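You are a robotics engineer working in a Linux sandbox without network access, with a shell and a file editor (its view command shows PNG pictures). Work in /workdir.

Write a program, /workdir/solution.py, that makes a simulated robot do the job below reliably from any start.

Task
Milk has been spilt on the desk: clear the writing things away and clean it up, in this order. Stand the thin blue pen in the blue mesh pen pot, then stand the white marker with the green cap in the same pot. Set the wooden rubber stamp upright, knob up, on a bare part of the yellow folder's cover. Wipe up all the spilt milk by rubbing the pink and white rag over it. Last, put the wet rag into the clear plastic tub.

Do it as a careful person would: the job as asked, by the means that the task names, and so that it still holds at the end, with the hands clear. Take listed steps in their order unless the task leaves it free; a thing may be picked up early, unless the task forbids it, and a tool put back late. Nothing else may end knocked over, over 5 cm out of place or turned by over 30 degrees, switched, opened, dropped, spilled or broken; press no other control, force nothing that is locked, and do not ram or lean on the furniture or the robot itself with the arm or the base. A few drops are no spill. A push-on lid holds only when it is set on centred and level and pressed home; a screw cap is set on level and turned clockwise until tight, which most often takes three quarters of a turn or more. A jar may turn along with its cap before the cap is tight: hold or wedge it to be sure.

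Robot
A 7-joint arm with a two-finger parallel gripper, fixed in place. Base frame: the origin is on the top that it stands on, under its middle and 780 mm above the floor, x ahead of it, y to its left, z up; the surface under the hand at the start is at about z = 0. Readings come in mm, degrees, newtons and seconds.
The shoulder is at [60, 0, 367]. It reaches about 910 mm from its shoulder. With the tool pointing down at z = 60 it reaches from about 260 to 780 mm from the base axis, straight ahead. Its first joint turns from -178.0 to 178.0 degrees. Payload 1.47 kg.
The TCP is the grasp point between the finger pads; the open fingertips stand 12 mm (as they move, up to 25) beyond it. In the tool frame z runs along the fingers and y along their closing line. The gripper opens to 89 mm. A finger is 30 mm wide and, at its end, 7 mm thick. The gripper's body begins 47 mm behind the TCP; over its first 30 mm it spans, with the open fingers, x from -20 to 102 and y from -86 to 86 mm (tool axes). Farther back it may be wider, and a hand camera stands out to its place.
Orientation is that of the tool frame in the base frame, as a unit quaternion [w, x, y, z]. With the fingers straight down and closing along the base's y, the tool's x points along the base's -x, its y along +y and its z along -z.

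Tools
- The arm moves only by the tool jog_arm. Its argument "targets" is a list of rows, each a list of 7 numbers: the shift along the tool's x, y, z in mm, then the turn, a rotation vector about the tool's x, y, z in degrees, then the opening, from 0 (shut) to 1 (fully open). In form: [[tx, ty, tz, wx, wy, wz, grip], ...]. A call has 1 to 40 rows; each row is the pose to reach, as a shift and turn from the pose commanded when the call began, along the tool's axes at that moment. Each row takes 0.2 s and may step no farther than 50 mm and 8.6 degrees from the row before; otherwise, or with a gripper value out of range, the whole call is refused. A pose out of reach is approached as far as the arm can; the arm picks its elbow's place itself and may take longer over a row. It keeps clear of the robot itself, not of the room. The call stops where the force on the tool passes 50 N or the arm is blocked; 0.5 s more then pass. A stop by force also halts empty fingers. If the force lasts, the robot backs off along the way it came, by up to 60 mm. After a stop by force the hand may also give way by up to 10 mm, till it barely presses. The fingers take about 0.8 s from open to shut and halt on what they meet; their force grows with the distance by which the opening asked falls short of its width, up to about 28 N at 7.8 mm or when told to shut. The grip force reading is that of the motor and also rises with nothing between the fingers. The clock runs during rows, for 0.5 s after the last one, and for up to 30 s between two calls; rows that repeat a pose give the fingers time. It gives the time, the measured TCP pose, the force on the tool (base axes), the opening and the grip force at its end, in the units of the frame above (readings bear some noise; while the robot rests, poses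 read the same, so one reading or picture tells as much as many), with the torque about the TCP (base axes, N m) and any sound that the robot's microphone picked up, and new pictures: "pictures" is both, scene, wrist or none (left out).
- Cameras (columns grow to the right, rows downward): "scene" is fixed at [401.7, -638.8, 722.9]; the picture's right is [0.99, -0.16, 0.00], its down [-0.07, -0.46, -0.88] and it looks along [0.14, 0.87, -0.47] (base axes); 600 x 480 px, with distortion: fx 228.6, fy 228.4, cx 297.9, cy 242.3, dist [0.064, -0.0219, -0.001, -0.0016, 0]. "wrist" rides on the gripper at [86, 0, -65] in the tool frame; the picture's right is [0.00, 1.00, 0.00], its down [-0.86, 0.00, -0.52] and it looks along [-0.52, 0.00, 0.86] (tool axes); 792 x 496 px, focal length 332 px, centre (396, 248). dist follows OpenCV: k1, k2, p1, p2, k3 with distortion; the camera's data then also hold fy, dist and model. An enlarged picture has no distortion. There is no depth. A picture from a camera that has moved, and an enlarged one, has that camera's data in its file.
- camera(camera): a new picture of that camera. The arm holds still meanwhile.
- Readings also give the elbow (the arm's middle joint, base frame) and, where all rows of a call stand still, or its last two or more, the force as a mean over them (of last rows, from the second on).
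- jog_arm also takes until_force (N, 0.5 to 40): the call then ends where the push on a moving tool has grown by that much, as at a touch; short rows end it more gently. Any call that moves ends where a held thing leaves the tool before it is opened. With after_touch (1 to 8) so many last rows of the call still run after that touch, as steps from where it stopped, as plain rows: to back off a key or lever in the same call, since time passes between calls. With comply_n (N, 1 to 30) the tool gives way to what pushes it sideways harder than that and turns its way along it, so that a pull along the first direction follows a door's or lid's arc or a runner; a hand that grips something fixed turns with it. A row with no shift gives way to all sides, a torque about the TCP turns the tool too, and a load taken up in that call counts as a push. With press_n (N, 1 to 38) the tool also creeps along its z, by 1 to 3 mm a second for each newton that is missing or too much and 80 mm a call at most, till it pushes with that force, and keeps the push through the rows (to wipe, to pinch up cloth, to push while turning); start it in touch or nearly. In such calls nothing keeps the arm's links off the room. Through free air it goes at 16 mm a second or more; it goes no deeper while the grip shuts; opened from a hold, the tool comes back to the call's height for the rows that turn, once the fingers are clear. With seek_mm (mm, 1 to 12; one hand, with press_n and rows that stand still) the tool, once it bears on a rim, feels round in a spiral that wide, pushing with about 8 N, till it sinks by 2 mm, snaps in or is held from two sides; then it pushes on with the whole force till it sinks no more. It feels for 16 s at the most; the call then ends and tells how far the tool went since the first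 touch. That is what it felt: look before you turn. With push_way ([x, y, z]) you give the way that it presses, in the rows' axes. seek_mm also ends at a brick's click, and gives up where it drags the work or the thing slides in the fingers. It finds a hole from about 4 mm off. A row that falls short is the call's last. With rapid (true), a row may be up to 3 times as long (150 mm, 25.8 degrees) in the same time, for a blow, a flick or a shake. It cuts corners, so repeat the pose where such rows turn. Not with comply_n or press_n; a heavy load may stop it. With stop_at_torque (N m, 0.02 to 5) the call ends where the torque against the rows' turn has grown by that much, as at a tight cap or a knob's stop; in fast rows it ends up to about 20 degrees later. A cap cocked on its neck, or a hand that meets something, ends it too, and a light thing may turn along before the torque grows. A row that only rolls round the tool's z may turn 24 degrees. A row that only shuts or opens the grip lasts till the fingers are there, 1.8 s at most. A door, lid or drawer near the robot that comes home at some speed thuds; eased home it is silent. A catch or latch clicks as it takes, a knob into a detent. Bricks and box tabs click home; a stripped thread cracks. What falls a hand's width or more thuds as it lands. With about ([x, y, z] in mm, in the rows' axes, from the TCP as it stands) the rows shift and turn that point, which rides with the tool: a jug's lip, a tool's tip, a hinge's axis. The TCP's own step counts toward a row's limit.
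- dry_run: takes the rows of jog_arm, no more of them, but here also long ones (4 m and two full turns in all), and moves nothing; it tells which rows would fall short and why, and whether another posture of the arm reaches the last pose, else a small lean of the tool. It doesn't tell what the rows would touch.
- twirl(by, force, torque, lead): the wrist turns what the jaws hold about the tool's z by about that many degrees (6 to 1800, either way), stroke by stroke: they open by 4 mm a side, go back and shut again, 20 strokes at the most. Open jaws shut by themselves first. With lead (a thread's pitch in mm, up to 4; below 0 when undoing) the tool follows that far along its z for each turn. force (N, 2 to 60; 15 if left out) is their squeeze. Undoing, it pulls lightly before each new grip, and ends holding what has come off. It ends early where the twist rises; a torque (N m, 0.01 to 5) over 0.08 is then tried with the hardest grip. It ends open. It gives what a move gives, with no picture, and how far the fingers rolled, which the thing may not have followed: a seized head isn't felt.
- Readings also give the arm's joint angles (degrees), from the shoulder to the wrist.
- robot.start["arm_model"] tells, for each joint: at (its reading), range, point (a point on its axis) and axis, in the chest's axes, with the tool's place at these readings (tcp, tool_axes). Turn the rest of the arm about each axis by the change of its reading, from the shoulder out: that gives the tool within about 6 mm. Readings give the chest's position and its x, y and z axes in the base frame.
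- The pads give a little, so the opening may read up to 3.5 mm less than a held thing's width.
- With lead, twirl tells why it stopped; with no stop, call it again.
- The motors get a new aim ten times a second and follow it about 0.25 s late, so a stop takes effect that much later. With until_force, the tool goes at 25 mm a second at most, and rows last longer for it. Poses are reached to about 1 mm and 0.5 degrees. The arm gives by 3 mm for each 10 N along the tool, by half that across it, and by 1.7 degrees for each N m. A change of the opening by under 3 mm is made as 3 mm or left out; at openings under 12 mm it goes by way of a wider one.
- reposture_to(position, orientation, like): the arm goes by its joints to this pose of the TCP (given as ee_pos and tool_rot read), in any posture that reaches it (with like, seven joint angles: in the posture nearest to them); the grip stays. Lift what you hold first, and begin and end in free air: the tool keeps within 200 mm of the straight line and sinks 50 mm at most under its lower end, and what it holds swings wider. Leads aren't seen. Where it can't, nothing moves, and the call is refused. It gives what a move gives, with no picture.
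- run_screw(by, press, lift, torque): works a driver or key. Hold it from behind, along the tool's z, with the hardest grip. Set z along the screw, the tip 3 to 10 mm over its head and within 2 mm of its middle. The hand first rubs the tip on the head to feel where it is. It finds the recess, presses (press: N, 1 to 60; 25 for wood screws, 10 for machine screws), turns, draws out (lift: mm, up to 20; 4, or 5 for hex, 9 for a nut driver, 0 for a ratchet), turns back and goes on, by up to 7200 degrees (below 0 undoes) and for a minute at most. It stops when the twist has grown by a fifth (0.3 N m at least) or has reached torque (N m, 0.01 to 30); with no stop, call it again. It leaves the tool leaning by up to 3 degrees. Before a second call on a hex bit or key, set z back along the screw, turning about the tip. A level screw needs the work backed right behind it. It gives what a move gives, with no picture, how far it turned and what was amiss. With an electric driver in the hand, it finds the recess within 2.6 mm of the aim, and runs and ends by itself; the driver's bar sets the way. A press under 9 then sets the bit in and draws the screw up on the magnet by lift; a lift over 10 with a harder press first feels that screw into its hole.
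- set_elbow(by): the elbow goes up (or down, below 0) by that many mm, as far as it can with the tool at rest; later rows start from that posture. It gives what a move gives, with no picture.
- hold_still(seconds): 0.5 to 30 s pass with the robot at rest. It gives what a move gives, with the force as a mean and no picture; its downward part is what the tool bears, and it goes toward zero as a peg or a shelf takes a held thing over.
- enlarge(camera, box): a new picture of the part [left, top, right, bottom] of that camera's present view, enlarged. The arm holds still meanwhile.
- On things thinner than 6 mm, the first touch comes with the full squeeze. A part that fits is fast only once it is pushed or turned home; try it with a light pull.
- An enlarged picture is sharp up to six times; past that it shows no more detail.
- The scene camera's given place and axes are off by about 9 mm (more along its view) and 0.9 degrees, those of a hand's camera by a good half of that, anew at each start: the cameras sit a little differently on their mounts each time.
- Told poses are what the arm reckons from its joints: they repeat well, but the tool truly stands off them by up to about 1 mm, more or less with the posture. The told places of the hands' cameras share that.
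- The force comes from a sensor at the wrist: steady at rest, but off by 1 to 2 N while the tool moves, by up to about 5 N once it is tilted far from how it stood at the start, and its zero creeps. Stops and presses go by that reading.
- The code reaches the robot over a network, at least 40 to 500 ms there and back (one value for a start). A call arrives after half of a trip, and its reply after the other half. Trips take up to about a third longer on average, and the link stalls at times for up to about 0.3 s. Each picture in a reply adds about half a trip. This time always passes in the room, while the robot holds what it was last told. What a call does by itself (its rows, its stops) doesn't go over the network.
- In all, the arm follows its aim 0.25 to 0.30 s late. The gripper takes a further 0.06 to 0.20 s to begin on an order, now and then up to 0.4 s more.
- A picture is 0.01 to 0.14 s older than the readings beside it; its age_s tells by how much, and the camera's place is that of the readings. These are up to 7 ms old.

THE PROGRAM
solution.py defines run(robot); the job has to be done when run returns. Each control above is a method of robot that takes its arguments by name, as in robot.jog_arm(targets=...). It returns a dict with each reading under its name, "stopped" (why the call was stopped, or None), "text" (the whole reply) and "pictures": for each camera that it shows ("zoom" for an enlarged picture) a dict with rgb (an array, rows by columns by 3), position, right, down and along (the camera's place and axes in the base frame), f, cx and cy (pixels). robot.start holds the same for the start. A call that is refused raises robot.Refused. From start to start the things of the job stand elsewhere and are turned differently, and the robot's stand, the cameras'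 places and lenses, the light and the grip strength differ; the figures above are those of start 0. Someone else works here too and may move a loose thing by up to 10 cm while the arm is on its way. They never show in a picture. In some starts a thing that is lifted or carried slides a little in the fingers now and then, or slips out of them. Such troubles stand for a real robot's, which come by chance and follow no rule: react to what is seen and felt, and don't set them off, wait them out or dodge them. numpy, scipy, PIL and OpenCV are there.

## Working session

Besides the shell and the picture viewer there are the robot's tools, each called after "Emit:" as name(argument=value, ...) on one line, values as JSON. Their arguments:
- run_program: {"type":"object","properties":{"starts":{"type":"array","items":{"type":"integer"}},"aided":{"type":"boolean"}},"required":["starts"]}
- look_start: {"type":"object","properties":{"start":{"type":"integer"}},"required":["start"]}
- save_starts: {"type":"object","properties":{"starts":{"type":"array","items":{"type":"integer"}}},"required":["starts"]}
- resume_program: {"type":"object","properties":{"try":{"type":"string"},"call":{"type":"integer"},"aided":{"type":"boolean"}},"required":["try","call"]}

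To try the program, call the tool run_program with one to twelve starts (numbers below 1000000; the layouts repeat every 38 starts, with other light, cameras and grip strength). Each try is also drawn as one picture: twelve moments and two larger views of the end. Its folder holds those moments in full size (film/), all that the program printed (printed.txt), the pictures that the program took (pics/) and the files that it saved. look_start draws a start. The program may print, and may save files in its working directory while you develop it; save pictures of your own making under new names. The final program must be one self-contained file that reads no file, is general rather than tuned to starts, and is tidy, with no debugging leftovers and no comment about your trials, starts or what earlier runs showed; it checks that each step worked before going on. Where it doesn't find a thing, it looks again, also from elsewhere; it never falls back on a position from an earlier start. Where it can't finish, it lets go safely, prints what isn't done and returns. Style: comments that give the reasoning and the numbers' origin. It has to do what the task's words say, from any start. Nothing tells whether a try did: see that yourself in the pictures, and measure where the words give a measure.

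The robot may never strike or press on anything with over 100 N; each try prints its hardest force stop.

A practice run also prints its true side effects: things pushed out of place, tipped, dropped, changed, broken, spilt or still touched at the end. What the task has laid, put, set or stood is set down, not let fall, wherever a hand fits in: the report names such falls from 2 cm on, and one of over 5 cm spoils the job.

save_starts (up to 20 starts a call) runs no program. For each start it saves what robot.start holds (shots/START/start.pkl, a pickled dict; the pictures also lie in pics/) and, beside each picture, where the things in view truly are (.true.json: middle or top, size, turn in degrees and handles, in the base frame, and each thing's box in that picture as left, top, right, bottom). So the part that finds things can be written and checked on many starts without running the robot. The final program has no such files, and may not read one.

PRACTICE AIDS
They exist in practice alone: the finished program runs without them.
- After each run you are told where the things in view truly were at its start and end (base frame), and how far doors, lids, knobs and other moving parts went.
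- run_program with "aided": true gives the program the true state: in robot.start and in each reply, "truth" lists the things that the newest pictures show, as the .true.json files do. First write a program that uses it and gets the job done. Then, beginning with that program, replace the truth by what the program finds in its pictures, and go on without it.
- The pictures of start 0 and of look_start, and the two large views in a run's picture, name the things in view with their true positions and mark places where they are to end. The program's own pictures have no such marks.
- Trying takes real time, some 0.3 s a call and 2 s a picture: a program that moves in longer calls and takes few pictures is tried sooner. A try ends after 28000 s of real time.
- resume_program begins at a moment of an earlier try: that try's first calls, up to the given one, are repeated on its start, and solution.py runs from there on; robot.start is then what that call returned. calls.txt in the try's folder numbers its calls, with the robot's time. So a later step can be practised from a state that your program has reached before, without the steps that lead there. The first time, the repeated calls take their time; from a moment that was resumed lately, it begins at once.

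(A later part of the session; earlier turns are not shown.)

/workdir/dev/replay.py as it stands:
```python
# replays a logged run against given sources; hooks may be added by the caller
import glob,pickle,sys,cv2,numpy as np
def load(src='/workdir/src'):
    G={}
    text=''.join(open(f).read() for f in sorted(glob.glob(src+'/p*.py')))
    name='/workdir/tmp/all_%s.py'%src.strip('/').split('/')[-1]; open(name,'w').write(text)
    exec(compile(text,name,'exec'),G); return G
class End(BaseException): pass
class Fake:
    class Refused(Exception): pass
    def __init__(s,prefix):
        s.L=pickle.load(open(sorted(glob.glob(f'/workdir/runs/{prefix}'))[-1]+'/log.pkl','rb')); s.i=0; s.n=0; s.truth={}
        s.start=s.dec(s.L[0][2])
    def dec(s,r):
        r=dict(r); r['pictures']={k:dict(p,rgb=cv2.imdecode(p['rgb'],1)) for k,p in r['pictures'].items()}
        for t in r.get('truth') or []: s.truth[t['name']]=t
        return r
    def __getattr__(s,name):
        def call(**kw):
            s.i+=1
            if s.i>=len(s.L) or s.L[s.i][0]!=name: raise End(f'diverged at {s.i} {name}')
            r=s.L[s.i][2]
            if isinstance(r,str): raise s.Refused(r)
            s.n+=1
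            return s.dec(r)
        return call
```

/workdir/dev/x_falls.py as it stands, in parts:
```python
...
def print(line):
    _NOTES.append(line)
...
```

View /workdir/tmp/b.png

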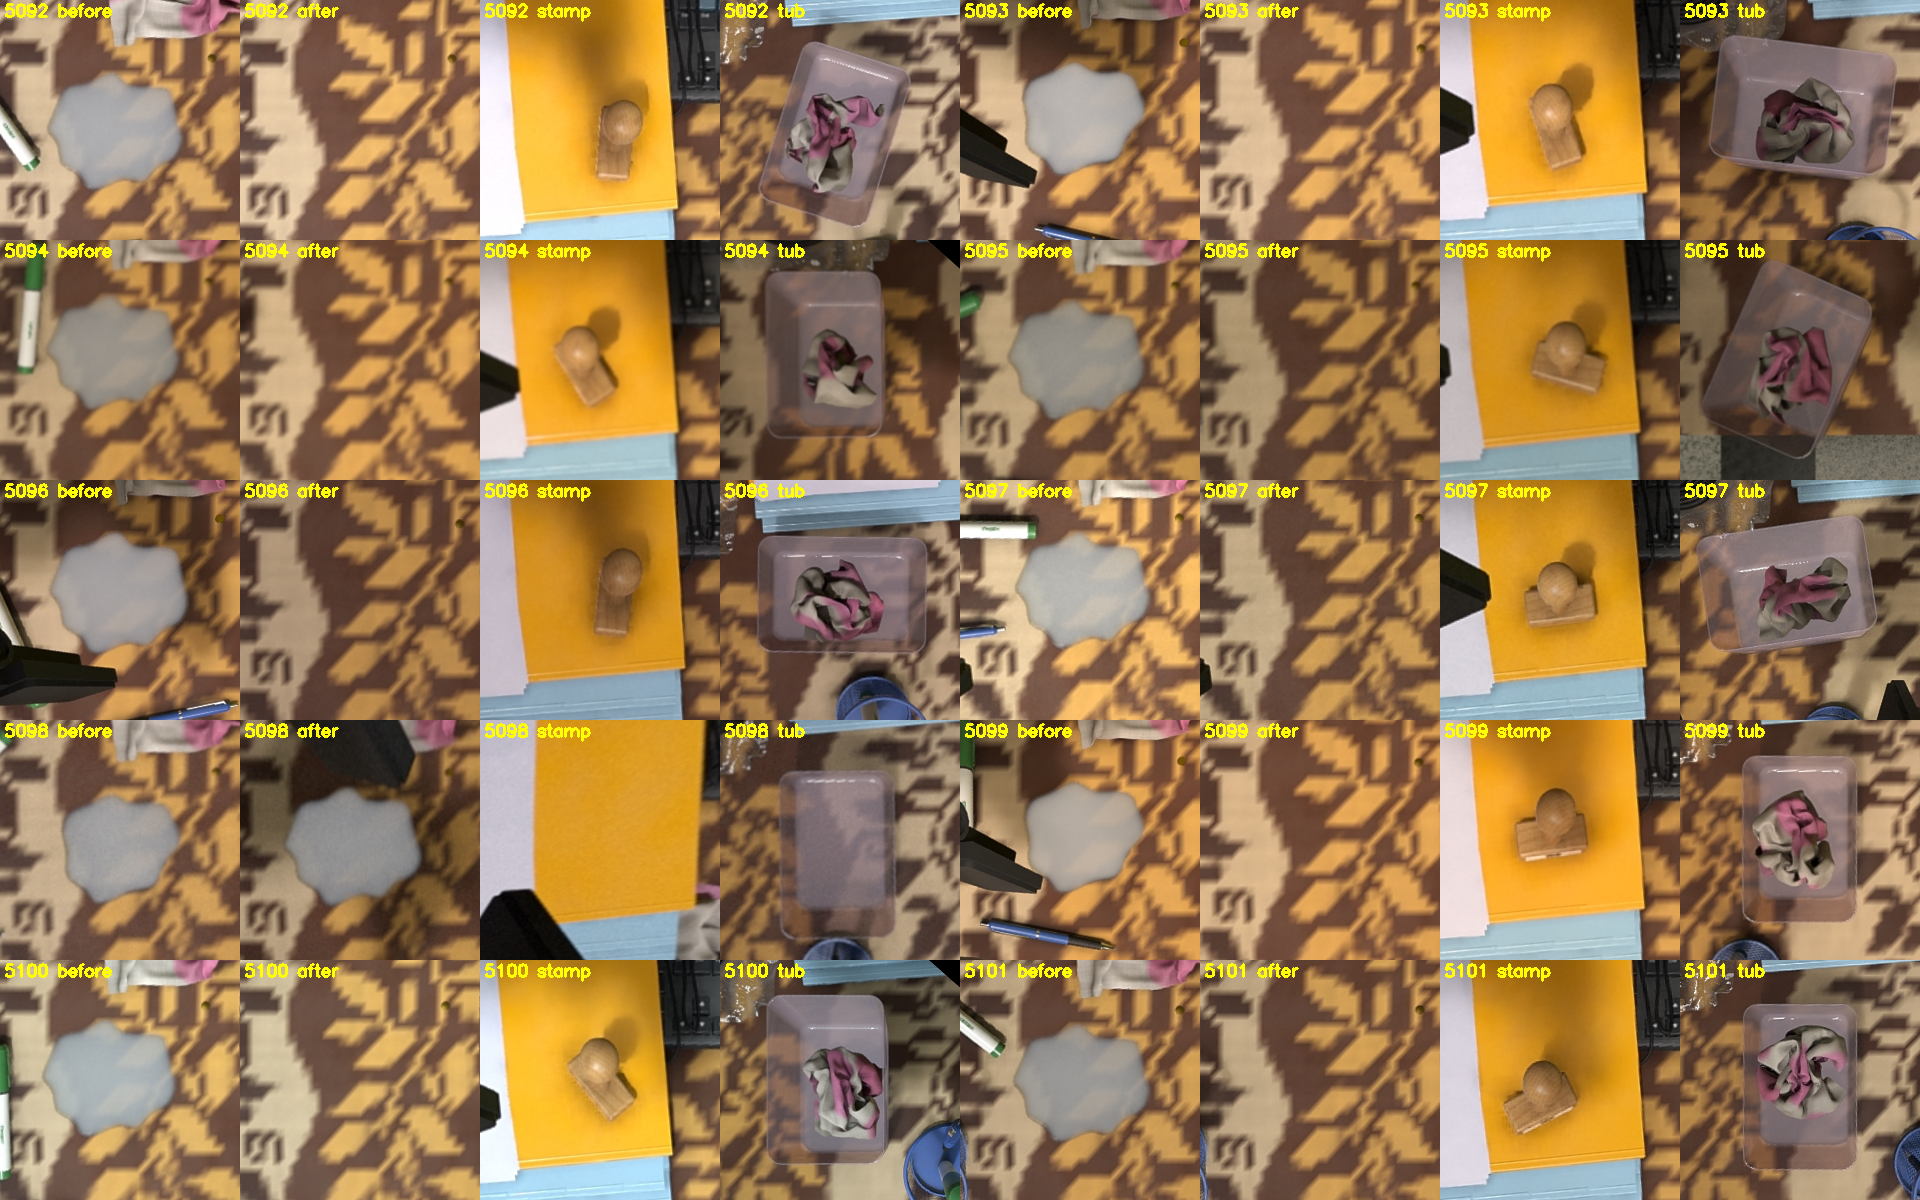

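```bash
cd /workdir && sed -n 1,212p src/p8_job.py
```

```text
# ----------------------------------------------------------------------------------
# The job
# ----------------------------------------------------------------------------------

def by_block(grip):
    """Whether the held thing's axis runs along the closing line."""
    return abs(grip.rot[1, 2]) > 0.9


class Job:
    def __init__(self, robot):
        self.robot, self.arm = robot, Arm(robot)
        self.eyes = Eyes(robot, self.arm)
        self.stale = True       # whether the desk has to be surveyed before going on
        self.held = None        # the thing in the fingers, and its pose in tool axes
        self.grip = None
        self.misfits = 0        # how often it has failed to touch down since it was taken
        self.missed = {}        # where each thing has last been missed
        self.rubbed = np.False_     # where the rag has been over the desk both ways
        self.rubs, self.wiped = 0, False

    @property
    def scene(self):
        return self.eyes.scene

    def review(self, point, with_hand=True):
        """Glances for whatever has been moved meanwhile, and returns the views.

        The fixed camera often shows what the fingers hide. If a survey has put a thing that
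        seemed gone back at the same place, the survey is believed from then on.
        """
        scene, close = self.scene, [self.eyes.snap()] if with_hand else []
        fixed = self.eyes.watched(point)
        for thing, pose in list(scene.poses.items()):
            believed = thing in self.missed and length(self.missed[thing] - pose.pos) < 4
            if believed or thing in scene.lost or not scene.has_moved(thing, close, fixed):
                continue
            if not (thing is POT and scene.follow_pot(close + fixed, fixed)):
                self.missed[thing] = pose.pos
                raise Trouble(f"the {thing.name} is no longer where it was")
        return close + fixed

    def need(self, *things):
        for thing in things:
            if thing in self.scene.lost:
                if self.eyes.misses > 2:      # the load may be what hides it
                    self.set_aside()
                raise Trouble(f"the {thing.name} is nowhere to be seen")
        if self.scene.milk is None:
            raise Trouble("no spilt milk is to be seen")

    def barred(self, pose, words):
        """Notes a pose that the hand has failed to get to, and gives the trouble to raise."""
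        self.scene.barred.append(pose)
        return Trouble(words)

    # Holding

    def hold(self, thing, grip):
        """Notes what is held. Shutting has drawn its axis into the plane between the pads."""
        if not by_block(grip):
            grip = Pose(grip.pos * [1, 0, 1], frame(grip.rot[:, 2] * [1, 0, 1], grip.rot[:, 1]))
        self.held, self.grip, self.arm.load = thing, grip, carried(grip, thing.spheres)

    def still_holds(self):
        """The pads give up to 3.5 mm, and a clip or a slanting hold adds a few."""
        return self.held.radius < self.arm.width < 2 * self.held.radius + 14

    def check_held(self):
        if not self.still_holds():
            raise Trouble(f"the {self.held.name} isn't in the fingers")

    def let_go(self, opening):
        self.arm.set_jaws(opening)
        self.held, self.misfits, self.arm.load, self.arm.limp = None, 0, NO_LOAD, False

    def measure_grip(self, views):
        """Sees whether the held thing has swung about the closing line, or slid in the pads."""
        thing, tool, grip = self.held, self.arm.pose, self.grip
        if thing is RAG or by_block(grip):
            return
        views = [view.showing_load() for view in views]
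        self.scene.prepare(thing, views)
        axis = grip.rot[:, 2]
        place = ((fingertip(0) - 8) * UP - grip.pos) @ axis
        pinched = grip.pos + place * axis

        def doubt(poses):
            """One view lacks depth. The axis stays in the pads, near its old slant or plumb."""
            local = compose(invert(tool), poses)
            seen_from_thing = apply(local.rot.mT, pinched - local.pos)
            hanging = angle_between(poses.rot[..., 2], math.copysign(1, place) * UP)
            change = np.abs(seen_from_thing[:, 2] - place) \
                + np.minimum(angle_between(local.rot[..., 2], axis), hanging)
            return 0.004 * change + 0.005 * length(level(seen_from_thing)) ** 2

        reach = 24 if thing is STAMP else 60
        swing, along = combinations(np.arange(-100.0, 101, 2), np.arange(-reach, reach + 1, 4))
        turns = turn([0, 1, 0], swing)
        starts = Pose(pinched + apply(turns, np.outer(along - place, axis)), turns @ grip.rot)
        found = fit(thing, compose(tool, starts), views,
                    freedoms([[2], [0.7], [2]] * tool.rot.T, [2 * tool.rot[:, 1]]), doubt=doubt)
        # It has to beat the unchanged grip clearly, given the cameras' remaining error of 2 mm.
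        now, errors = compose(tool, grip), np.stack(combinations(*[[-2, 0, 2]] * 3), -1)
        unchanged = score(thing, spread(now.pos + errors, now.rot[None]), views).max()
        if found.score > max(unchanged + 0.13, thing.sure - 0.15):
            self.hold(thing, compose(invert(tool), found.pose))

    # Pen, marker and stamp

    def choose_grip(self, thing, destination):
        """The grip that is best for both taking the thing and putting it down; and its opening.

        The fingers open wider than the thing by a margin. That is narrowed while the best grip is
        poor (over 5), and only where there is none at all do they squeeze in.
        From a tight spot it may first have to be laid aside, by whatever grip there is room for.
        That detour costs more than the poorest hold (15), so it is only made where it has to be.
        """
        scene, least, choice, detour = self.scene, np.inf, None, 20
        for margin, narrowness, enough in ((22, 0.0, 5), (13, 1.5, np.inf), (8, 0.0, np.inf)):
            opening, squeeze = 2 * thing.radius + margin, margin < 10
            options = plans(scene, grips(scene, thing, opening, squeeze), HOVER, self.arm.joints)
            for number, plan in enumerate(options[:12]):
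                if number >= 3 and least < detour:
                    break
                grip = compose(invert(plan.pose), scene.poses[thing])
                for put_down, cost in ((destination, narrowness), (aside, narrowness + detour)):
                    ends = plans(scene, put_down(scene, thing, grip, opening), thing.rise,
                                 plan.joints, 90)
                    cost += plan.cost + 0.5 * ends[0].cost if ends else np.inf
                    if cost < least:
                        least, choice = cost, (plan, opening)
                    if ends:
                        break
            if least < enough:
                break
        if choice is None:
            raise Trouble(f"the {thing.name} can't be reached")
        return choice

    def still_good(self, plan, candidates):
        """The plan's pose as a fresh look has it; None if that is blocked now or far off."""
        if plan.index >= len(candidates.cost):
            return None
        pose = pick(candidates.poses, plan.index)
        same = length(pose.pos - plan.pose.pos) < 20 and np.trace(pose.rot.T @ plan.pose.rot) > 2.93
        return pose if same and candidates.cost[plan.index] < plan.cost + 3 else None

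    def check_way(self, thing, pose, opening):
        """Looks whether the hand still fits at a grip, and gives the views."""
        views = self.review(pose.pos)
        if hand_gap(self.scene.solids(thing, FOLDER), pose, opening) < -BRUSH:
            raise Trouble(f"something has come into the way of the {thing.name}")
        return views

    def reach_for(self, thing, plan, opening):
        """Brings the hand to just over a grip, and gives the views of its last look.

        Something may be put in the way at any time. So the hand first stops above all loose
        things (the pen stands 145 mm high in the pot), looks, and feels its way down from there.
        Close beside its stand the robot won't come straight down, so there it keeps farther out.
        """
        arm, pose = self.arm, plan.pose
        if gap(STAND, pose.pos[None], 0) < 45:
            plan = plan._replace(pose=shifted(pose, 20 * unit(level(pose.pos))))
        arm.set_jaws(opening)
        if not arm.come_over(plan, HOVER, 185, self.scene.solids()):
            raise self.barred(pose, f"there is no way to the {thing.name}")
        self.check_way(thing, pose, opening)
        arm.go(shifted(plan.pose, HOVER * UP), until_force=5)
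        return self.check_way(thing, pose, opening)

    def take(self, thing, destination):
        arm, scene = self.arm, self.scene
        plan, opening = self.choose_grip(thing, destination)
        pose = plan.pose
        self.reach_for(thing, plan, opening)
        lies_low = pose.pos[2] - tip_drop(pose.rot, opening) < scene.ground(thing) + 1.5
        if arm.touch_down(pose, 3 if lies_low else 0) > 5:
            raise self.barred(pose, f"the fingers met something over the {thing.name}")
        arm.set_jaws(0)
        scene.earlier.pop(thing, None)
        self.hold(thing, compose(invert(arm.pose), scene.poses.pop(thing)))
        self.check_held()
        gripped = arm.pose
        arm.go(*arm.way_up(HOVER), speed=90)
        self.check_held()
        try:
            views = self.review(arm.pose.pos)
        except Trouble:      # what is out of its place may be caught in the fingers as well
            arm.touch_down(gripped, 0)
            self.release(None, opening, HOVER)
            raise
        self.measure_grip(views)

    def bring_over(self, destination, target, opening):
        """Carries the held thing over its place, and gives the pose to sink to."""
        arm, scene, thing = self.arm, self.scene, self.held
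        for _ in range(6):
            options = plans(scene, destination(scene, thing, self.grip, opening), thing.rise,
                            arm.joints, 90)
            if not options:
                if target is not None:      # to be taken up again by another grip
                    self.set_aside()
                raise Trouble(f"the {thing.name} can't be put down as it was held")
            plan = self.eyes.in_plain_view(options, thing.rise)
            routes = scene.routes(arm.pose.pos, plan.pose.pos)
            if not arm.carry(plan, thing.rise, scene.solids(), routes):
                scene.barred.append(plan.pose)
                continue
```

```bash
cd /workdir; sed -n 144,183p runs/060_start5098/calls.txt | tr '\n' ';'; echo; ls runs/060_start5098/pics | grep -E "^1(6|7|8)" | tr '\n' ' '; sed -n 157,290p src/p2_arm.py; grep -n "def routes" -A32 src/p5_scene.py
```

```text
144 233.6 s dry_run;145 235.0 s jog_arm;146 235.1 s camera;147 235.2 s enlarge;148 238.2 s reposture_to;149 239.4 s jog_arm;150 240.8 s jog_arm;151 243.2 s reposture_to;152 243.3 s camera;153 245.5 s reposture_to;154 245.6 s camera;155 245.7 s enlarge;156 249.5 s reposture_to;157 249.6 s camera;158 253.6 s reposture_to;159 253.6 s camera;160 253.8 s enlarge;161 255.8 s reposture_to;162 255.9 s camera;163 258.6 s reposture_to;164 258.7 s camera;165 258.8 s enlarge;166 266.0 s reposture_to;167 266.1 s camera;168 267.8 s reposture_to;169 267.9 s camera;170 269.4 s reposture_to;171 269.4 s camera;172 274.1 s reposture_to;173 274.2 s camera;174 277.9 s reposture_to;175 278.0 s camera;176 281.1 s reposture_to;177 281.1 s camera;178 283.2 s jog_arm;179 285.6 s reposture_to;180 285.7 s camera;181 287.3 s reposture_to;182 287.4 s camera;183 287.5 s enlarge;
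161_wrist.json 161_wrist.png 162_zoom.json 162_zoom.png 164_wrist.json 164_wrist.png 165_zoom.json 165_zoom.png 174_wrist.json 174_wrist.png 175_zoom.json 175_zoom.png 181_wrist.json 181_wrist.png 183_wrist.json 183_wrist.png 184_zoom.json 184_zoom.png 186_wrist.json 186_wrist.png 188_wrist.json 188_wrist.png 189_zoom.json 189_zoom.png 
    def clearance(self, poses, solids):
        """For each pose, the least distance of the hand and its load from solids and desk."""
        solids = solids + [desk]
        clearance = gap_at(solids, poses, np.vstack([finger_spheres(self.width), BODY_SPHERES]))
        if len(self.load):
            riding = Pose(poses.pos, np.eye(3)) if self.limp else poses
            clearance = np.minimum(clearance, gap_at(solids, riding, self.load))
        return clearance

    def way_gap(self, postures, solids):
        """The least clearance of arm, hand and load as the joints go through the postures."""
        poses, links = forward(np.vstack([np.linspace(a, b, 16)
                                          for a, b in zip(postures, postures[1:])]))
        return min(*self.clearance(poses, solids), *gap(solids + [desk], links, LINK_RADII))

    def travel(self, goal, solids):
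        """Goes to a posture by the joints; tells whether there was a way.

        Where need be, the shoulder lifts the hand over things, or the upper arm leans forward,
        away from the pole, while the elbow lifts the hand.
        """
        start, ways = self.joints, [[self.joints, goal]]
        for size, (shoulder, elbow) in itertools.product((8, 16, 26, 38), ((-1, 0), (1, -1.3))):
            detour = size * np.array([0, shoulder, 0, elbow, 0, 0, 0])
            ways += [[start, start + share * (goal - start) + detour, goal]
                     for share in (0.5, 0.25, 0.75)]
            ways += [[start, start + detour, goal + detour, goal]]
        enough = min(30, self.way_gap([start, start], solids), self.way_gap([goal, goal], solids))
        best, best_gap = None, min(enough, 4) - 2
        for way in ways:
            clearance = self.way_gap(way, solids)
            if clearance > best_gap + (0 if best is None else 4):
                best, best_gap = way, clearance
            if best_gap > enough - 4:
                break
        return best is not None and all(self.take_posture(joints, solids) for joints in best[1:])

    def take_posture(self, joints, solids):
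        """Turns all joints evenly. If the robot refuses, its tool is led along the same curve."""
        path = list(map(Pose, *forward(np.linspace(self.joints, joints, 13)[1:])[0]))
        x, y, z, w = Rotation.from_matrix(path[-1].rot).as_quat().tolist()
        try:
            self.reply = self.robot.reposture_to(position=path[-1].pos.tolist(),
                                                 orientation=[w, x, y, z], like=joints.tolist())
        except self.robot.Refused:
            if not self.can_follow(path, solids, 10):
                return False
            self.follow(*path)
        if self.reply["stopped"]:
            raise Trouble("the arm was stopped: " + self.reply["stopped"])
        return True

    def come_over(self, plan, rise, height, solids):
        """Goes straight over a plan's pose: up at `height` if it can, else at least by `rise`."""
        above = between(shifted(plan.pose, rise * UP),
                        Pose(at_height(plan.pose.pos, height), plan.pose.rot), np.linspace(0, 1, 6))
        postures = tracked(plan.joints, above)
        room = np.minimum(link_gap(solids, postures, above), self.clearance(above, solids))
        free = postures[np.minimum.accumulate(room) > 0]
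        if len(free) and self.travel(free[-1], solids) and self.can_follow([plan.pose], solids, 0):
            return True
        return self.travel(plan.joints, solids)

    def carry(self, plan, rise, solids, routes):
        """Takes the load to `rise` over a plan's pose; tells whether there was a way.

        It goes on straight lines by the first route that will do: up to its first corner, aslant
        if there is room, and turning on the way to the second. It goes no higher than it must to
        pass everything by 18 mm. Where the arm can't follow such lines, it goes by the joints.
        """
        start, goal = self.pose, shifted(plan.pose, rise * UP)
        enough = min(18, self.clearance(start, solids), self.clearance(goal, solids)) - 2
        heights = max(start.pos[2], goal.pos[2]) + np.arange(0, 160, 25)
        for (first, second), height, skip in itertools.product(routes, heights, (1, 0)):
            corners = start, Pose(first, start.rot), Pose(second, goal.rot), goal
            path = [Pose(at_height(pos, height), rot) for pos, rot in corners[skip:]] + [goal]
            if self.clearance(self.waypoints(path, 12), solids).min() >= enough \
                    and self.can_follow(path + [plan.pose], solids, 15):
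                self.go(*path)
                return True
        return self.travel(plan.joints, solids) and self.can_follow([plan.pose], solids, 0)
112:    def routes(self, start, goal):
113-        """Pairs of corners by which to carry a thing, the straight way last.
114-
115-        What is dropped may bounce and roll 100 mm, so it is kept at least that far from the edge.
116-        """
117-        depth, routes = self.chart.depth(self.top), []
118-        for margin in (150, 100):
119-            spots = self.chart.points[depth > margin]
120-            routes.append([spots[length(level(spots - end)).argmin()] for end in (start, goal)])
121-        return routes + [(start, goal)]
122-
123-    def ground(self, thing):
124-        """The height of what a thing lies on."""
125-        spheres = carried(self.poses[thing], thing.spheres)
126-        return max((spheres[:, 2] - spheres[:, 3]).min(), 0.0)
127-
128-    def in_pot(self, stick):
129-        """Whether the stick's foot is on the pot's floor and its head stands out of the mouth."""
130-        if not isinstance(stick, Stick) or stick not in self.poses or POT not in self.poses:
131-            return False
132-        (foot, head), pot = stick.ends(self.poses[stick]), self.poses[POT].pos
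133-        if foot[2] > 25 or head[2] < POT.height:
134-            return False
135-        at_rim = foot + (head - foot) * (POT.height - foot[2]) / (head[2] - foot[2])
136-        return max(length(level(foot - pot)), length(level(at_rim - pot))) < POT.radius + 4
137-
138-    def on_bare_cover(self, stamp):
139-        """Whether the stamp stands upright with all its sole on the yellow."""
140-        pose, signs = self.poses[stamp], np.stack(combinations([-1, 1], [-1, 1], 0), -1)
141-        corners = pose.pos + signs * stamp.half @ pose.rot.T
142-        return pose.rot[2, 2] > 0.95 and (self.bare_room(corners) > 0).all()
143-
144-    # Finding. One view tells only how a thing has slid about; several tell its height too.
```

```bash
cd /workdir && python - <<'EOF'
import glob,re
tot=0;cnt=0
for d in sorted(glob.glob('runs/0[3-6]*_start5*')):
    try: L=[l.split() for l in open(d+'/calls.txt')]
    except: continue
    code={'jog_arm':'j','camera':'c','enlarge':'e','dry_run':'d','reposture_to':'R','hold_still':'h'}
    s=''.join(code.get(l[3],'?') for l in L if len(l)>3)
    if int(d[5:8])<46: continue
    ms=list(re.finditer(r'hj{1,2}d{1,3}jce?(d*)(.)',s))
    tot+=len(ms)
    r=[(m.end(),len(m.group(1))) for m in ms if m.group(2)=='R']
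    cnt+=len(r)
    if r: print(d[5:], int(d.split('start')[1])%38, r, [s[e-1:e+8] for e,_ in r])
print(cnt,tot)
EOF
sed -n 1,200p src/p6_plan.py
```

```text
046_start5043 27 [(71, 0)] ['RRdcejjhj']
046_start5044 28 [(160, 0)] ['Rdcejjhjj']
046_start5045 29 [(37, 0)] ['RjdjjRcRc']
046_start5046 30 [(37, 0)] ['RdjRdcejj']
046_start5048 32 [(37, 0), (94, 0)] ['RRdcejjhj', 'RRRdcejjh']
046_start5051 35 [(37, 0)] ['RRRdcejjh']
048_start5056 2 [(172, 0)] ['Rdcejjhjj']
049_start501 7 [(164, 0)] ['RRRdcejjh']
049_start505 11 [(147, 0)] ['RRRdcejjh']
049_start512 18 [(347, 0)] ['RRdcejjhj']
049_start518 24 [(148, 0)] ['Rdjdjjhjj']
050_start520 26 [(69, 0)] ['RdjRdcejj']
051_start5067 13 [(97, 0)] ['RRRdcejjh']
051_start5069 15 [(97, 0)] ['RRRdcejjh']
051_start5071 17 [(208, 0)] ['RRdcejjhj']
052_start5072 18 [(144, 0)] ['RRRdcejjh']
052_start5076 22 [(37, 0)] ['RRRdcejjh']
052_start5081 27 [(91, 0)] ['RRRdcejjh']
055_start5083 29 [(92, 0)] ['Rdjdcejjh']
055_start5084 30 [(37, 0)] ['RdjRdcejj']
055_start5087 33 [(96, 0)] ['RdjRdcejj']
055_start5089 35 [(417, 0)] ['RdjRdcejj']
058_start5082 28 [(39, 0)] ['RdcedjRcR']
060_start5093 1 [(75, 0)] ['RRRdcejjh']
060_start5098 6 [(148, 0)] ['RjjRcRceR']
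26 275


# ----------------------------------------------------------------------------------
# Candidate poses. Each function gives tool poses with their costs; the arm's reach is
# weighed afterwards. Called again after a fresh look, it lists them in the same order.
# All places to put something down are asked for alike: (scene, thing, grip, opening).
# ----------------------------------------------------------------------------------

Candidates = namedtuple("Candidates", "poses cost")
Plan = namedtuple("Plan", "cost index pose joints")
HOVER = 55.0            # the hand comes down to a grip from this far above it
BRUSH = 4.0             # how far a finger may push the light tub aside, where there is no other way
WIPING_ROOM = 11.0      # kept between other things and the wiping arm,
BUNCH = 22.0            # or the bunched rag of this radius round the tips


def plans(scene, candidates, rise, near, swing=170):
    """The candidates that the arm can come straight down to from `rise` above, best first.

    What has once barred the hand's way may not show in the pictures. So poses cost more as
    far as they are like a barred one: within a pot's width, and from the same side.
    """
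    poses, costs = candidates
    for barred in scene.barred:
        costs = costs + 6 * ramp(length(poses.pos - barred.pos), 80, 20) \
            * ramp(angle_between(poses.rot[:, :, 2], barred.rot[:, 2]), 90, 20)
    options = rank(costs, [shifted(poses, rise * UP), poses], scene.solids(), near, swing)
    return [Plan(cost, index, pick(poses, index), joints) for cost, index, joints in options]


def with_clearance(poses, cost, solids, opening, wanted=14.0):
    """Adds the cost of the hand's clearance, for the poses that aren't ruled out already."""
    cost, open_ = cost.astype(float), np.isfinite(cost)
    cost[open_] += tightness(hand_gap(solids, pick(poses, open_), opening), wanted)
    return Candidates(poses, cost)


def shuts_freely(poses, solids, opening):
    """Whether nothing else comes between the fingers, as they shut from this opening."""
    return np.all([gap_at(solids, poses, finger_spheres(width)) >= 0
                   for width in np.arange(0.0, opening, 10)], 0)


def leaning(azimuth, tilt):
    """Directions that lean from straight down toward the azimuth."""
    tilt = np.radians(tilt)[:, None]
    return np.sin(tilt) * heading(azimuth) - np.cos(tilt) * UP


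def viewpoints(eyes, target, tops):
    """Tool poses with the camera at the eyes, on the target, and the picture's top as given."""
    aim = unit(target - eyes)
    rot = frame(aim, np.cross(aim, tops)) @ frame(CAMERA_AIM, np.array([0, 1.0, 0])).T
    return Pose(eyes - rot @ CAMERA_PLACE, rot)


def viewpoints_past(target):
    """Eyes round a point, and tool poses that aim past it, so that no hanging rag hides it."""
    azimuth, tilt, past = combinations(np.arange(0.0, 360, 15), [34.0, 42.0], [60, -60])
    eyes, aims = target - 410 * leaning(azimuth, tilt), leaning(azimuth + past, tilt - 15)
    return eyes, viewpoints(eyes, eyes + aims, heading(azimuth + past))


def grips_across(part, pose, ground, opening, depth):
    """Grips across a part's axis, with the fingers slanting toward the end that is to go down."""
    axis = pose.rot[:, 2]
    hold, slant, roll, flip = combinations(range(len(part.holds)), part.slants,
                                           np.arange(0.0, 360, 5), [1, -1])
    place, cost = np.array(part.holds, float)[hold].T
    point, down = pose.pos + np.outer(place, axis), -np.outer(np.sign(place), axis)
    across = turn(axis, roll) @ unit(np.cross(UP, axis) + [0, 1e-3, 0])
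    inward = np.cross(across, down)
    angle = np.radians(slant)[:, None]
    rot = frame(np.cos(angle) * down + np.sin(angle) * inward, flip[:, None] * across)

    # A thin thing is taken with the pads' lower corners, a thick one with their middles.
    shut = 2 * part.radius
    on_pad = np.outer(-np.clip(rot[:, 2, 0] / 0.4, -1, 1), [max(15 - part.radius, 0), 0, 0]) \
        + [0, 0, fingertip(shut) - min(depth, 1.6 * part.radius)]
    pos = point - apply(rot, on_pad)
    sunk = ground - pos[:, 2] + np.maximum(tip_drop(rot, opening), tip_drop(rot, shut))
    pos -= inward * (np.maximum(sunk, 0) / np.maximum(-inward[:, 2], 0.2))[:, None]
    # How far the pads reach past the axis: with too little, the thing is squeezed out.
    corners = pos[:, None] + tip_corners(shut) @ rot.mT
    bite = dot(corners - point[:, None], inward[:, None]).max((1, 2))

    cost = cost + ((slant - part.best_slant) / 25) ** 2 + tightness(bite, 4.6, 1.2)
    cost[(rot[:, 2, 2] > -0.3) | (np.abs(across[:, 2]) > 0.45)] = np.inf
    return Pose(pos, rot), cost


def grips(scene, thing, opening, squeeze=False):
    """All grips that there is room for; a stamp on its side can also be moved by its block.

    To squeeze in, the fingers take hold with their very ends and may brush the light tub aside.
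    """
    pose, ground, depth = scene.poses[thing], scene.ground(thing), 7 if squeeze else 12
    poses, cost = grips_across(thing, pose, ground, opening, depth)
    if thing is STAMP:
        more, dearer = grips_across(Block, compose(pose, Block.place), ground, opening, depth)
        dearer[np.abs(more.rot[:, :, 1] @ pose.rot[:, 2]) < 0.99] = np.inf
        poses, cost = joined([poses, more]), np.concatenate([cost, dearer])
    ignored = [thing] + [FOLDER] * int(ground > 6)      # the folder may be what it lies on
    solids = scene.solids(*ignored)
    cost[~shuts_freely(poses, solids, opening - 10 * squeeze)] = np.inf
    if squeeze and TUB in scene.poses:
        tub = TUB.solid(scene.poses[TUB])
        solids = scene.solids(TUB, *ignored) + [lambda p: tub(p) + BRUSH]
    return with_clearance(poses, cost, solids, opening)


def put_downs(scene, thing, grip, goals, cost, rise, opening):
    """Tool poses that lower a held thing straight down to the goals without touching anything."""
    solids = scene.solids(thing, FOLDER)
    clearance = np.min([gap_at(solids, shifted(goals, share * rise * UP), thing.spheres)
                        for share in (0, 0.2, 0.4, 0.6, 0.8)], 0)
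    poses = compose(goals, invert(grip))
    cost = np.where(poses.rot[:, 2, 2] < 0.1, cost + tightness(clearance, 16, -3), np.inf)
    return with_clearance(poses, cost, scene.solids(thing), opening)


def into_pot(scene, stick, grip, opening):
    """The stick's free end goes to the pot's floor; it leans a little toward where it may rest."""
    offsets = np.vstack([[0, 0, 0], 11 * circle(8), 21 * circle(12)])
    foot, azimuth, tilt, spin = combinations(range(len(offsets)), np.arange(0.0, 360, 45),
                                             [5.0, 12.0, 19.0], np.arange(0.0, 360, 20))
    upward = -leaning(azimuth + 180, tilt)
    free_end = math.copysign(1, grip.rot[:, 2] @ (grip.pos - [0, 0, fingertip(0)]))
    goals = Pose(scene.poses[POT].pos + offsets[foot] + POT.floor * UP + stick.half * upward,
                 frame(-free_end * upward, heading(spin)))
    # Leaning on the near rim, it leaves room for the next; its head should not overhang the spill.
    to_milk = unit(scene.chart.points[scene.milk].mean(0) - scene.poses[POT].pos)
    cost = 0.08 * np.abs(11 - dot(offsets[foot], heading(azimuth))[:, 0]) \
        + 0.7 * np.maximum(heading(azimuth) @ to_milk, 0)
    return put_downs(scene, stick, grip, goals, cost, stick.rise, opening)


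def aside(scene, thing, grip, opening):
    """A thing lies or stands on the freest part of the desk, with both fingers equally low.

    A stamp that can't be stood as it is held is laid for a more slanting grip. That puts the
    wrist 200 mm out beyond its knob; the arm is nimblest with the wrist 420 mm from its base.
    """
    spots, room = scene.free_spots(scene.milk)
    spots = spots[np.argsort(-room)[:24:4]]
    lying = yaws(30)[:, None] @ turn([0, 1, 0], 90.0) @ turn(UP, thing.rolls)
    goals, cost = spread(spots + thing.radius * UP, lying.reshape(-1, 3, 3)), 0
    if thing is STAMP:
        goals = shifted(goals, -thing.knob * goals.rot[:, :, 2])
        goals = joined([goals, spread(spots, yaws(30))])
        wrists = level(goals.pos + (thing.knob + 200) * goals.rot[:, :, 2])
        cost = (goals.rot[:, 2, 2] < 0.5) * (15 + np.abs(length(wrists) - 420) / 30)
    tools = goals.rot @ grip.rot.T
    cost = cost + 10 * np.abs(tools[:, 2, 1]) + 3 * (1 + tools[:, 2, 2])
    return put_downs(scene, thing, grip, goals, cost, thing.rise, opening)


def onto_cover(scene, stamp, grip, opening):
    """The stamp stands square on the sloping cover, well within the bare part at any turn.

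    The low end is preferred: it rests on the desk, while the high end rests on the keyboard.
    """
    spots = scene.on_cover(scene.chart.points[::5, ::5].reshape(-1, 3))
    margin = scene.bare_room(spots) - length(stamp.half[:2])
    spots, margin = spots[margin > 8], margin[margin > 8]
    goals = spread(spots, scene.poses[FOLDER].rot @ yaws(20))
    cost = np.repeat(tightness(margin, 28) + spots[:, 2] - spots[:, 2].min(), 18)
    return put_downs(scene, stamp, grip, goals, cost, stamp.rise, opening)


def upright_hands(toward, tilts):
    """Orientations with a level closing line, leaning any way; and a cost for leaning much."""
    azimuth, tilt, flip = combinations(toward + np.arange(0.0, 360, 20), tilts, [1, -1])
    return frame(leaning(azimuth, tilt), flip[:, None] * heading(azimuth + 90)), (tilt / 35) ** 2


def at_tips(points, rots):
    """Tool poses whose shut fingertips are at the points, the lowest corner at their height."""
    pos = points - fingertip(0) * level(rots[..., 2])
    return Pose(pos + tip_drop(rots, 0.0)[..., None] * UP, np.broadcast_to(rots, pos.shape + (3,)))


def pinches(scene, opening):
    """Pinches near the rag's middle, so that it hangs short. The tips stay 2 mm off the desk."""
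    middle = scene.chart.points[scene.rag].mean(0)
    spots = middle + np.vstack([[0, 0, 0], 15 * circle(6), 30 * circle(8)])
    rots, tilting = upright_hands(bearing(middle), [5.0, 20.0, 30.0, 40.0, 50.0])
    spot, rot = combinations(range(len(spots)), range(len(rots)))
    depth = lookup(scene.chart.depth(scene.rag).astype(np.float32), scene.chart.cell(spots))
    cost = (length(spots - middle)[spot] / 18) ** 2 + tightness(depth, 25, 8)[spot] + tilting[rot]
    poses = at_tips(spots[spot] + 2 * UP, rots[rot])
    cost[~shuts_freely(poses, scene.solids(), opening)] = np.inf
    return with_clearance(poses, cost, scene.solids(), opening)


def zigzag(points, angle):
    """Strokes at the angle that cover the points. They lie 22 mm apart: a finger is 30 wide."""
    axes = turn(UP, angle)
    along, across = (points @ axes)[:, :2].T
    path = []
```

```bash
cd /workdir && cat dev/offline.py; sed -n 1,70p dev/t_plan.py; grep -n "^def tracked" -A62 src/p1*.py; grep -n "^def rank" -A50 src/p1*.py; grep -n "def in_plain_view" -A16 src/p7*.py; nproc
```

```text
# rebuilds views and a scene from the pictures of a clean run
import sys,glob,json,cv2,numpy as np
sys.path.insert(0,'/workdir/dev')
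from replay import load
globals().update(load(__import__('os').environ.get('SRC','/workdir/src')))
def pic(run,n):
    f=glob.glob(f'/workdir/runs/{run}/pics/{n:03d}_*.png')[0]
    d=json.load(open(f[:-4]+'.json')); d['rgb']=cv2.imread(f)[...,::-1].copy(); d['kind']=f.split('_')[-1][:-4]; return d
def numbers(run,kind='wrist'):
    return sorted(int(f.split('/')[-1].split('_')[0]) for f in glob.glob(f'/workdir/runs/{run}/pics/*_{kind}.png'))
def tool_of(p):
    A=np.stack([p[k] for k in('right','down','along')],-1)
    L=np.array([[0,1,0],[-0.857,0,-0.515],[-0.515,0,0.857]]).T
    u,_,vt=np.linalg.svd(A@L.T); R=u@vt
    return Pose(np.array(p['position'])-R@CAMERA_PLACE,R)
class Off:
    def __init__(s,run,first):
        s.run=run; s.err=(np.zeros(6),np.zeros(2))
        v=[s.view(n) for n in first[:-6]]; plane=Pose(25*UP,np.eye(3))
        s.scene=S=Scene(folder_outline(v,plane)); views=[s.view(n) for n in first[-6:]]
        mount,ag=calibrate(views,itertools.combinations(views,2),Chart(S.room.rot@[520,0,0],480,1.5),[5,.5])
        s.err=mount,colour_cast(views,S.poses[FOLDER])
        for v in views: v.correct(*s.err)
        S.survey=S.first_survey=views; S.map_cover(views); S.map_top(views); S.map_milk(views); S.map_rag(views)
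        for t in RIGID: S.search(t,views)
    def view(s,n,width=88.8,rag=False):
        p=pic(s.run,n); tool=tool_of(p); load=[]
        if rag:
            tips=tool.pos+fingertip(0)*tool.rot[:,2]; load=[tips+np.vstack([RAG.hull,-RAG.hull@tool.rot.T])]
        v=View(p,finger_outlines(tool,width),load); v.correct(*s.err); v.n=n; return v
# plan grips and put-downs on all 38 layouts from the truth
import sys; sys.path.insert(0,'dev')
from lib import *
import json
def layout(i):
    T={}
    for f in glob.glob(f'shots/{i}/**/*.true.json',recursive=True):
        d=json.load(open(f))
        for t in (d if isinstance(d,list) else d.get('things',d)): T[t['name']]=t
    return T
def scene_of(T):
    f=T['yellow folder']; F=Pose(np.array(f['centre'])+[1,3,2.],turn(UP,f['yaw'])@turn([1,0,0],6.)); S=Scene(F)
    lie=lambda t,o:Pose(np.array(t['centre'],float),turn(UP,t['yaw']+o)@turn([0,1,0],90.))
    up=lambda t,o:Pose(level(t['centre']),turn(UP,t['yaw']+o))
    S.poses.update({PEN:lie(T['pen'],0),MARKER:lie(T['marker pen'],180),POT:up(T['pen pot'],0),TUB:up(T['clear tub'],90),STAMP:up(T['rubber stamp'],0)})
    loc=(S.chart.points-S.room.pos)@S.room.rot
    S.bare=S.chart.depth((np.abs(loc[...,:2]-[103,0])<[72,122]).all(-1)).astype(np.float32)
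    D=turn(UP,f['yaw']-6); S.milk=length(S.chart.points-level(f['centre'])-D@[217,-325,0])<62
    S.rag=(np.abs((S.chart.points-level(f['centre'])-D@[264,-151,0])@D)[...,:2]<72).all(-1)
    S.top=S.in_range&(((S.chart.points-level(f['centre']))@D)[...,1]>-483)&(((S.chart.points-level(f['centre']))@D)[...,0]<345)
    return S
class FakeRobot:
    camera=lambda camera:{'pictures':{'scene':None}}
    start={'joint angles':[0,-10,0,90,0,60,0],'gripper_width':88.8}
if __name__=='__main__':
  for i in map(int,sys.argv[1:]) if len(sys.argv)>1 else range(38):
    T=layout(i)
    try: S=scene_of(T)
    except KeyError as e: print(i,'missing',e); continue
    J=Job(FakeRobot); J.eyes.scene=S; J.eyes.fixed=pickle.load(open(f'shots/{i}/start.pkl','rb'))['pictures']['scene']; line=f'{i:2d} '; t0=time.time()
    for th,dest in ((PEN,into_pot),(MARKER,into_pot),(STAMP,onto_cover)):
        try: p,o=J.choose_grip(th,dest)
        except Trouble as e: line+=f'{th.name} FAIL | '; continue
        grip=compose(invert(p.pose),S.poses.pop(th)); O=plans(S,dest(S,th,grip,2*th.radius+20),th.rise,p.joints,90); e=J.eyes.in_plain_view(O,th.rise); blk=f'b{J.eyes.blocking(O[0],th.rise):.1f}>{J.eyes.blocking(e,th.rise):.1f}'
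        S.poses[th]=compose(e.pose,grip); R=p.pose.rot
        line+=f"{th.name[:3]} c{p.cost:.1f}+{e.cost:.1f}{'U' if R[2,0]>0 else 'D'} dq{np.abs(e.joints-p.joints).max():.0f} {blk}| "
    if os.environ.get('SHORT'): print(line,flush=True); pickle.dump({t.name:p for t,p in S.poses.items()},open(f'tmp/poses{i}.pkl','wb')); continue
    r=plans(S,pinches(S,70),HOVER,J.arm.joints); t=plans(S,into_tub(S,RAG,None,40),190,J.arm.joints)
    line+=f"rag c{r[0].cost:.1f} t{angle_between(r[0].pose.rot[:,2],-UP):.0f} " if r else 'rag FAIL '
    line+=f"tub c{t[0].cost:.1f} " if t else 'tub FAIL '
    print(line,f'{time.time()-t0:.0f}s',flush=True)
224:def tracked(joints, poses):
225-    """The postures in which the robot goes on from these joint angles through the poses.
226-
227-    It makes each step by turning its joints as little as it can. The poses' first axis
228-    counts the steps; along a second one lie several ways that are followed side by side.
229-    """
230-    nudges, postures = np.vstack([np.zeros(7), 0.01 * np.eye(7)]), []
231-    for pos, rot in zip(*poses):
232-        for _ in range(2):
233-            tools = forward(joints[..., None, :] + nudges)[0]
234-            turning = np.degrees(np.cross(tools.rot, rot[..., None, :, :], axis=-2).sum(-1) / 2)
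235-            # A degree counts as 5 mm.
236-            miss = np.concatenate([pos[..., None, :] - tools.pos, 5 * turning], -1)
237-            slopes = (miss[..., :1, :] - miss[..., 1:, :]) / 0.01
238-            damped = slopes.mT @ slopes + 0.05 * np.eye(6)
239-            step = slopes @ np.linalg.solve(damped, miss[..., 0, :, None])
240-            joints = joints + np.clip(step[..., 0], -15, 15)
241-        postures.append(joints)
242-    return np.array(postures)
243-
244-
245-def strain(joints):
246-    """How awkward a posture is: a joint near its end, a straight wrist or elbow, leaning back."""
247-    room = np.minimum(joints - JOINT_LOW, JOINT_HIGH - joints)
248-    return ((np.maximum(25 - room, 0) / 15) ** 2).sum(-1) \
249-        + (np.maximum(25 - np.abs(joints[..., 5]), 0) / 12) ** 2 \
250-        + (np.maximum(50 - joints[..., 3], 0) / 12) ** 2 \
251-        + (np.maximum(-40 - joints[..., 1], 0) / 10) ** 2 \
252-        + (joints[..., 4] / 130) ** 4 + (joints[..., 0] / 110) ** 4
253-
254-
255-# ----------------------------------------------------------------------------------
256-# The hand, in tool axes. The stated sizes are filled out from pictures of it.
257-# ----------------------------------------------------------------------------------
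258-
259-FINGER_WIDTH, FINGER_THICKNESS = 30.0, 7.0
260-CAMERA_PLACE = np.array([86.0, 0.0, -65.0])
261-# Things are looked at 8 degrees above the picture's middle, where no finger hides them.
262-CAMERA_AIM = unit([-math.sin(math.radians(23)), 0.0, math.cos(math.radians(23))])
263-
264-
265-def fingertip(opening):
266-    """How far the tips stand beyond the TCP: they ride on 55 mm links (12 open, 25 shut)."""
267-    return math.sqrt(55 ** 2 - (opening / 2 - 9) ** 2) - 29.9
268-
269-
270-def tip_corners(opening):
271-    x, y = FINGER_WIDTH / 2, opening / 2 + FINGER_THICKNESS
272-    return np.stack(combinations([-x, x], [-y, y], fingertip(opening)), -1)
273-
274-
275-def tip_drop(rot, opening):
276-    """How far the lowest corner of a fingertip lies below the TCP."""
277-    return -(rot[..., 2, :] @ tip_corners(opening).T).min(-1)
278-
279-
280-def finger_spheres(opening):
281-    """Rows of x, y, z and radius that cover both fingers and their links."""
282-    y, z = opening / 2, fingertip(opening)
283-    link = math.asin((y - 9) / 55) + math.radians(21)
284-    one = [(x, y + 3.5, z - back, 4) for x in (-11, 0, 11) for back in (4, 13)]
285-    one += [(x, y + 8, z - back, 8) for x in (-8, 8) for back in (27, 37, 47)]
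286-    one += [(0, y + 18, z - 50, 9), (0, y + 26, z - 61, 10),
397:def rank(cost, stations, solids, near, swing=170, forfeit=np.inf, shortlist=250):
398-    """The candidates that the arm can do, cheapest first, taken in batches by their own cost."""
399-    order = np.argsort(cost, kind="stable")
400-    order = order[np.isfinite(cost[order])]
401-    options = []
402-    for begin in range(0, len(order), shortlist):
403-        batch = order[begin:begin + shortlist]
404-        if options and cost[batch[0]] > options[0].cost - 0.5:
405-            break
406-        extras, postures = best_postures([pick(poses, batch) for poses in stations],
407-                                         solids, near, swing, forfeit)
408-        options += [Option(cost[index] + extra, index, joints)
409-                    for index, extra, joints in zip(batch, extras, postures) if extra < np.inf]
410-        options.sort(key=lambda option: option.cost)
411-    return options
72:    def in_plain_view(self, options, rise):
73-        """The best of the plans, counting it against them if they block the fixed camera."""
74-        return min(options[:300], key=lambda plan: plan.cost + 4 * self.blocking(plan, rise))
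75-
76-    def look(self, poses, cost):
77-        """A list with the view from the best of these poses; empty if none can be reached."""
78-        arm, solids = self.arm, self.solids()
79-        cost = cost + tightness(arm.clearance(poses, solids), 40, 15)
80-        for option in rank(cost, [poses], solids, arm.joints)[:3]:
81-            if arm.travel(option.joints, solids):
82-                return [self.snap()]
83-        return []
84-
85-    def look_from(self, eye, target, top):
86-        """Looks from about there; the eye may give way outward or upward, the picture may turn."""
87-        out, up, roll = combinations([0, 50], [0, 50], [0, -15, 15, -30, 30, -60, 60])
88-        eyes = eye + np.outer(out, unit(level(eye))) + np.outer(up, UP)
2
```

```bash
cd /workdir && grep -n "^def best_postures" -B32 -A42 src/p1*.py; grep -n "^def link_gap" -A14 src/p1*.py; cat dev/lib.py | head -30; sed -n 212,220p src/p8_job.py; grep -n "def set_aside" -A22 src/p8_job.py; grep -n "def recover" -A30 src/p8_job.py; grep -n "def persist" -A25 src/p8_job.py
```

```text
336-    """The same for spheres that ride with each of the poses."""
337-    centres = poses.pos[..., None, :] + spheres[:, :3] @ np.swapaxes(poses.rot, -1, -2)
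338-    return gap(solids, centres, spheres[:, 3])
339-
340-
341-def desk(p):
342-    return p[..., 2]
343-
344-
345-def hand_gap(solids, poses, opening):
346-    """Clearance of the hand; only the fingers may come down to the desk."""
347-    return np.minimum(gap_at(solids, poses, finger_spheres(opening)),
348-                      gap_at(solids + [desk], poses, BODY_SPHERES))
349-
350-
351-def link_gap(solids, postures, poses, elbow=27):
352-    """Clearance of the links in postures that are meant for the poses; -1 where they fall short.
353-
354-    The fourth joint has to read more than `elbow`; at 23 degrees the arm is fully stretched.
355-    """
356-    tools, links = forward(postures)
357-    reached = (length(tools.pos - poses.pos) < 2) & (postures[..., 3] > elbow) \
358-        & ((postures > JOINT_LOW) & (postures < JOINT_HIGH)).all(-1)
359-    return np.where(reached, gap(solids + [desk], links, LINK_RADII), -1)
360-
361-
362-def tightness(clearance, wanted=14.0, least=0.0):
363-    """The cost of a clearance: none from the wanted one on, endless below the least."""
364-    return np.where(clearance < least, np.inf,
365-                    8 * (np.maximum(wanted - clearance, 0) / wanted) ** 2)
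366-
367-
368:def best_postures(stations, solids, near, swing, forfeit):
369-    """For each candidate, the easiest posture that passes through all its stations.
370-
371-    stations is a list of pose arrays of one length. Returns the cost and the joint angles
372-    at the first station; a joint that must turn by `swing` from the angles `near` costs 1.
373-    A later station may be left out at the cost `forfeit`.
374-    """
375-    side, swivel = (c[:, None] for c in combinations([1, -1], [0.0, -25, 25, -50, 50]))
376-    cost, first = (swivel / 40) ** 2, None
377-    for poses in stations:
378-        joints, reached = inverse(poses, side, swivel)
379-        links = forward(joints[reached])[1] if reached.any() else np.zeros((0, 7, 3))
380-        extra = np.full(reached.shape, np.inf)
381-        extra[reached] = strain(joints[reached]) \
382-            + tightness(gap(solids + [desk], links, LINK_RADII), 30)
383-        if first is None:
384-            first = joints
385-        else:      # the wrist must not have to pass a joint's end between two stations
386-            extra[np.abs(joints - first)[..., 4:].max(-1) > 110] = np.inf
387-            extra = np.minimum(extra, forfeit)
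388-        cost = cost + extra / len(stations)
389-    cost = cost + (np.abs(first - near).max(-1) / swing) ** 2
390-    best, each = cost.argmin(0), np.arange(cost.shape[1])
391-    return cost[best, each], first[best, each]
392-
393-
394-Option = namedtuple("Option", "cost index joints")
395-
396-
397-def rank(cost, stations, solids, near, swing=170, forfeit=np.inf, shortlist=250):
398-    """The candidates that the arm can do, cheapest first, taken in batches by their own cost."""
399-    order = np.argsort(cost, kind="stable")
400-    order = order[np.isfinite(cost[order])]
401-    options = []
402-    for begin in range(0, len(order), shortlist):
403-        batch = order[begin:begin + shortlist]
404-        if options and cost[batch[0]] > options[0].cost - 0.5:
405-            break
406-        extras, postures = best_postures([pick(poses, batch) for poses in stations],
407-                                         solids, near, swing, forfeit)
408-        options += [Option(cost[index] + extra, index, joints)
409-                    for index, extra, joints in zip(batch, extras, postures) if extra < np.inf]
410-        options.sort(key=lambda option: option.cost)
351:def link_gap(solids, postures, poses, elbow=27):
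352-    """Clearance of the links in postures that are meant for the poses; -1 where they fall short.
353-
354-    The fourth joint has to read more than `elbow`; at 23 degrees the arm is fully stretched.
355-    """
356-    tools, links = forward(postures)
357-    reached = (length(tools.pos - poses.pos) < 2) & (postures[..., 3] > elbow) \
358-        & ((postures > JOINT_LOW) & (postures < JOINT_HIGH)).all(-1)
359-    return np.where(reached, gap(solids + [desk], links, LINK_RADII), -1)
360-
361-
362-def tightness(clearance, wanted=14.0, least=0.0):
363-    """The cost of a clearance: none from the wanted one on, endless below the least."""
364-    return np.where(clearance < least, np.inf,
365-                    8 * (np.maximum(wanted - clearance, 0) / wanted) ** 2)
import glob,pickle,time,os,sys
sys.path.insert(0,'/workdir/dev')
from mont import mont
_src=''.join(open(f).read() for f in sorted(glob.glob('/workdir/src/p*.py')))
open('/workdir/tmp/all.py','w').write(_src)
exec(compile(_src,'/workdir/tmp/all.py','exec'))
np.set_printoptions(precision=2,suppress=True,linewidth=170)
SURV=[73,41,40,46,50,56,58,66,45,61,72,59]
CAST={73:(0,-.06),41:(0,-.08),40:(.04,0),46:(.03,-.07),50:(.04,-.06),56:(-.07,-.13),58:(.02,-.04),66:(.02,-.11),45:(.08,.02),61:(.05,-.04),72:(0,-.03),59:(.04,-.04)}
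def survey(n,cal=True):
    T,P=pickle.load(open(f'/workdir/runs/009_start{n}/survey.pkl','rb'))
    V=[]
    for p in P:
        if V and length(V[-1].told_place-p['position'])<3: continue
        R=np.stack([p[k] for k in ('right','down','along')],-1)@frame([-0.517,0.0,0.856],np.array([-0.856,0.0,-0.517])).T; V.append(View(p,finger_outlines(Pose(p['position']-R@CAMERA_PLACE,R),88.8)))
    if cal:
        f=f'/workdir/tmp/cal{n}.npy'
        if not os.path.exists(f): np.save(f,calibrate(V,heading(T['yellow folder']['yaw']-6.)*550)[0])
        cast=np.array(CAST[n])
        for v in V: v.correct(np.load(f),cast)
    return T,V
def runlog(prefix):
    run=sorted(glob.glob(f'/workdir/runs/{prefix}'))[-1]
    return [e for e in pickle.load(open(run+'/log.pkl','rb')) if not isinstance(e[2],str)]
def pic(L,n,cam=None):
    P=L[n][2]['pictures']; p=P[cam] if cam else next(iter(P.values()))
    return dict(p,rgb=cv2.imdecode(p['rgb'],1))
def state(L,n):
    while 'ee_pos' not in L[n][2]: n-=1
    return L[n][2]
                continue
            self.check_held()
            self.measure_grip(self.review(plan.pose.pos))
            pose = self.still_good(plan, destination(scene, thing, self.grip, opening))
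            if pose is not None:
                arm.go(shifted(pose, thing.rise * UP))
                return pose
        raise Trouble(f"the {thing.name} can't be brought over its place")
```

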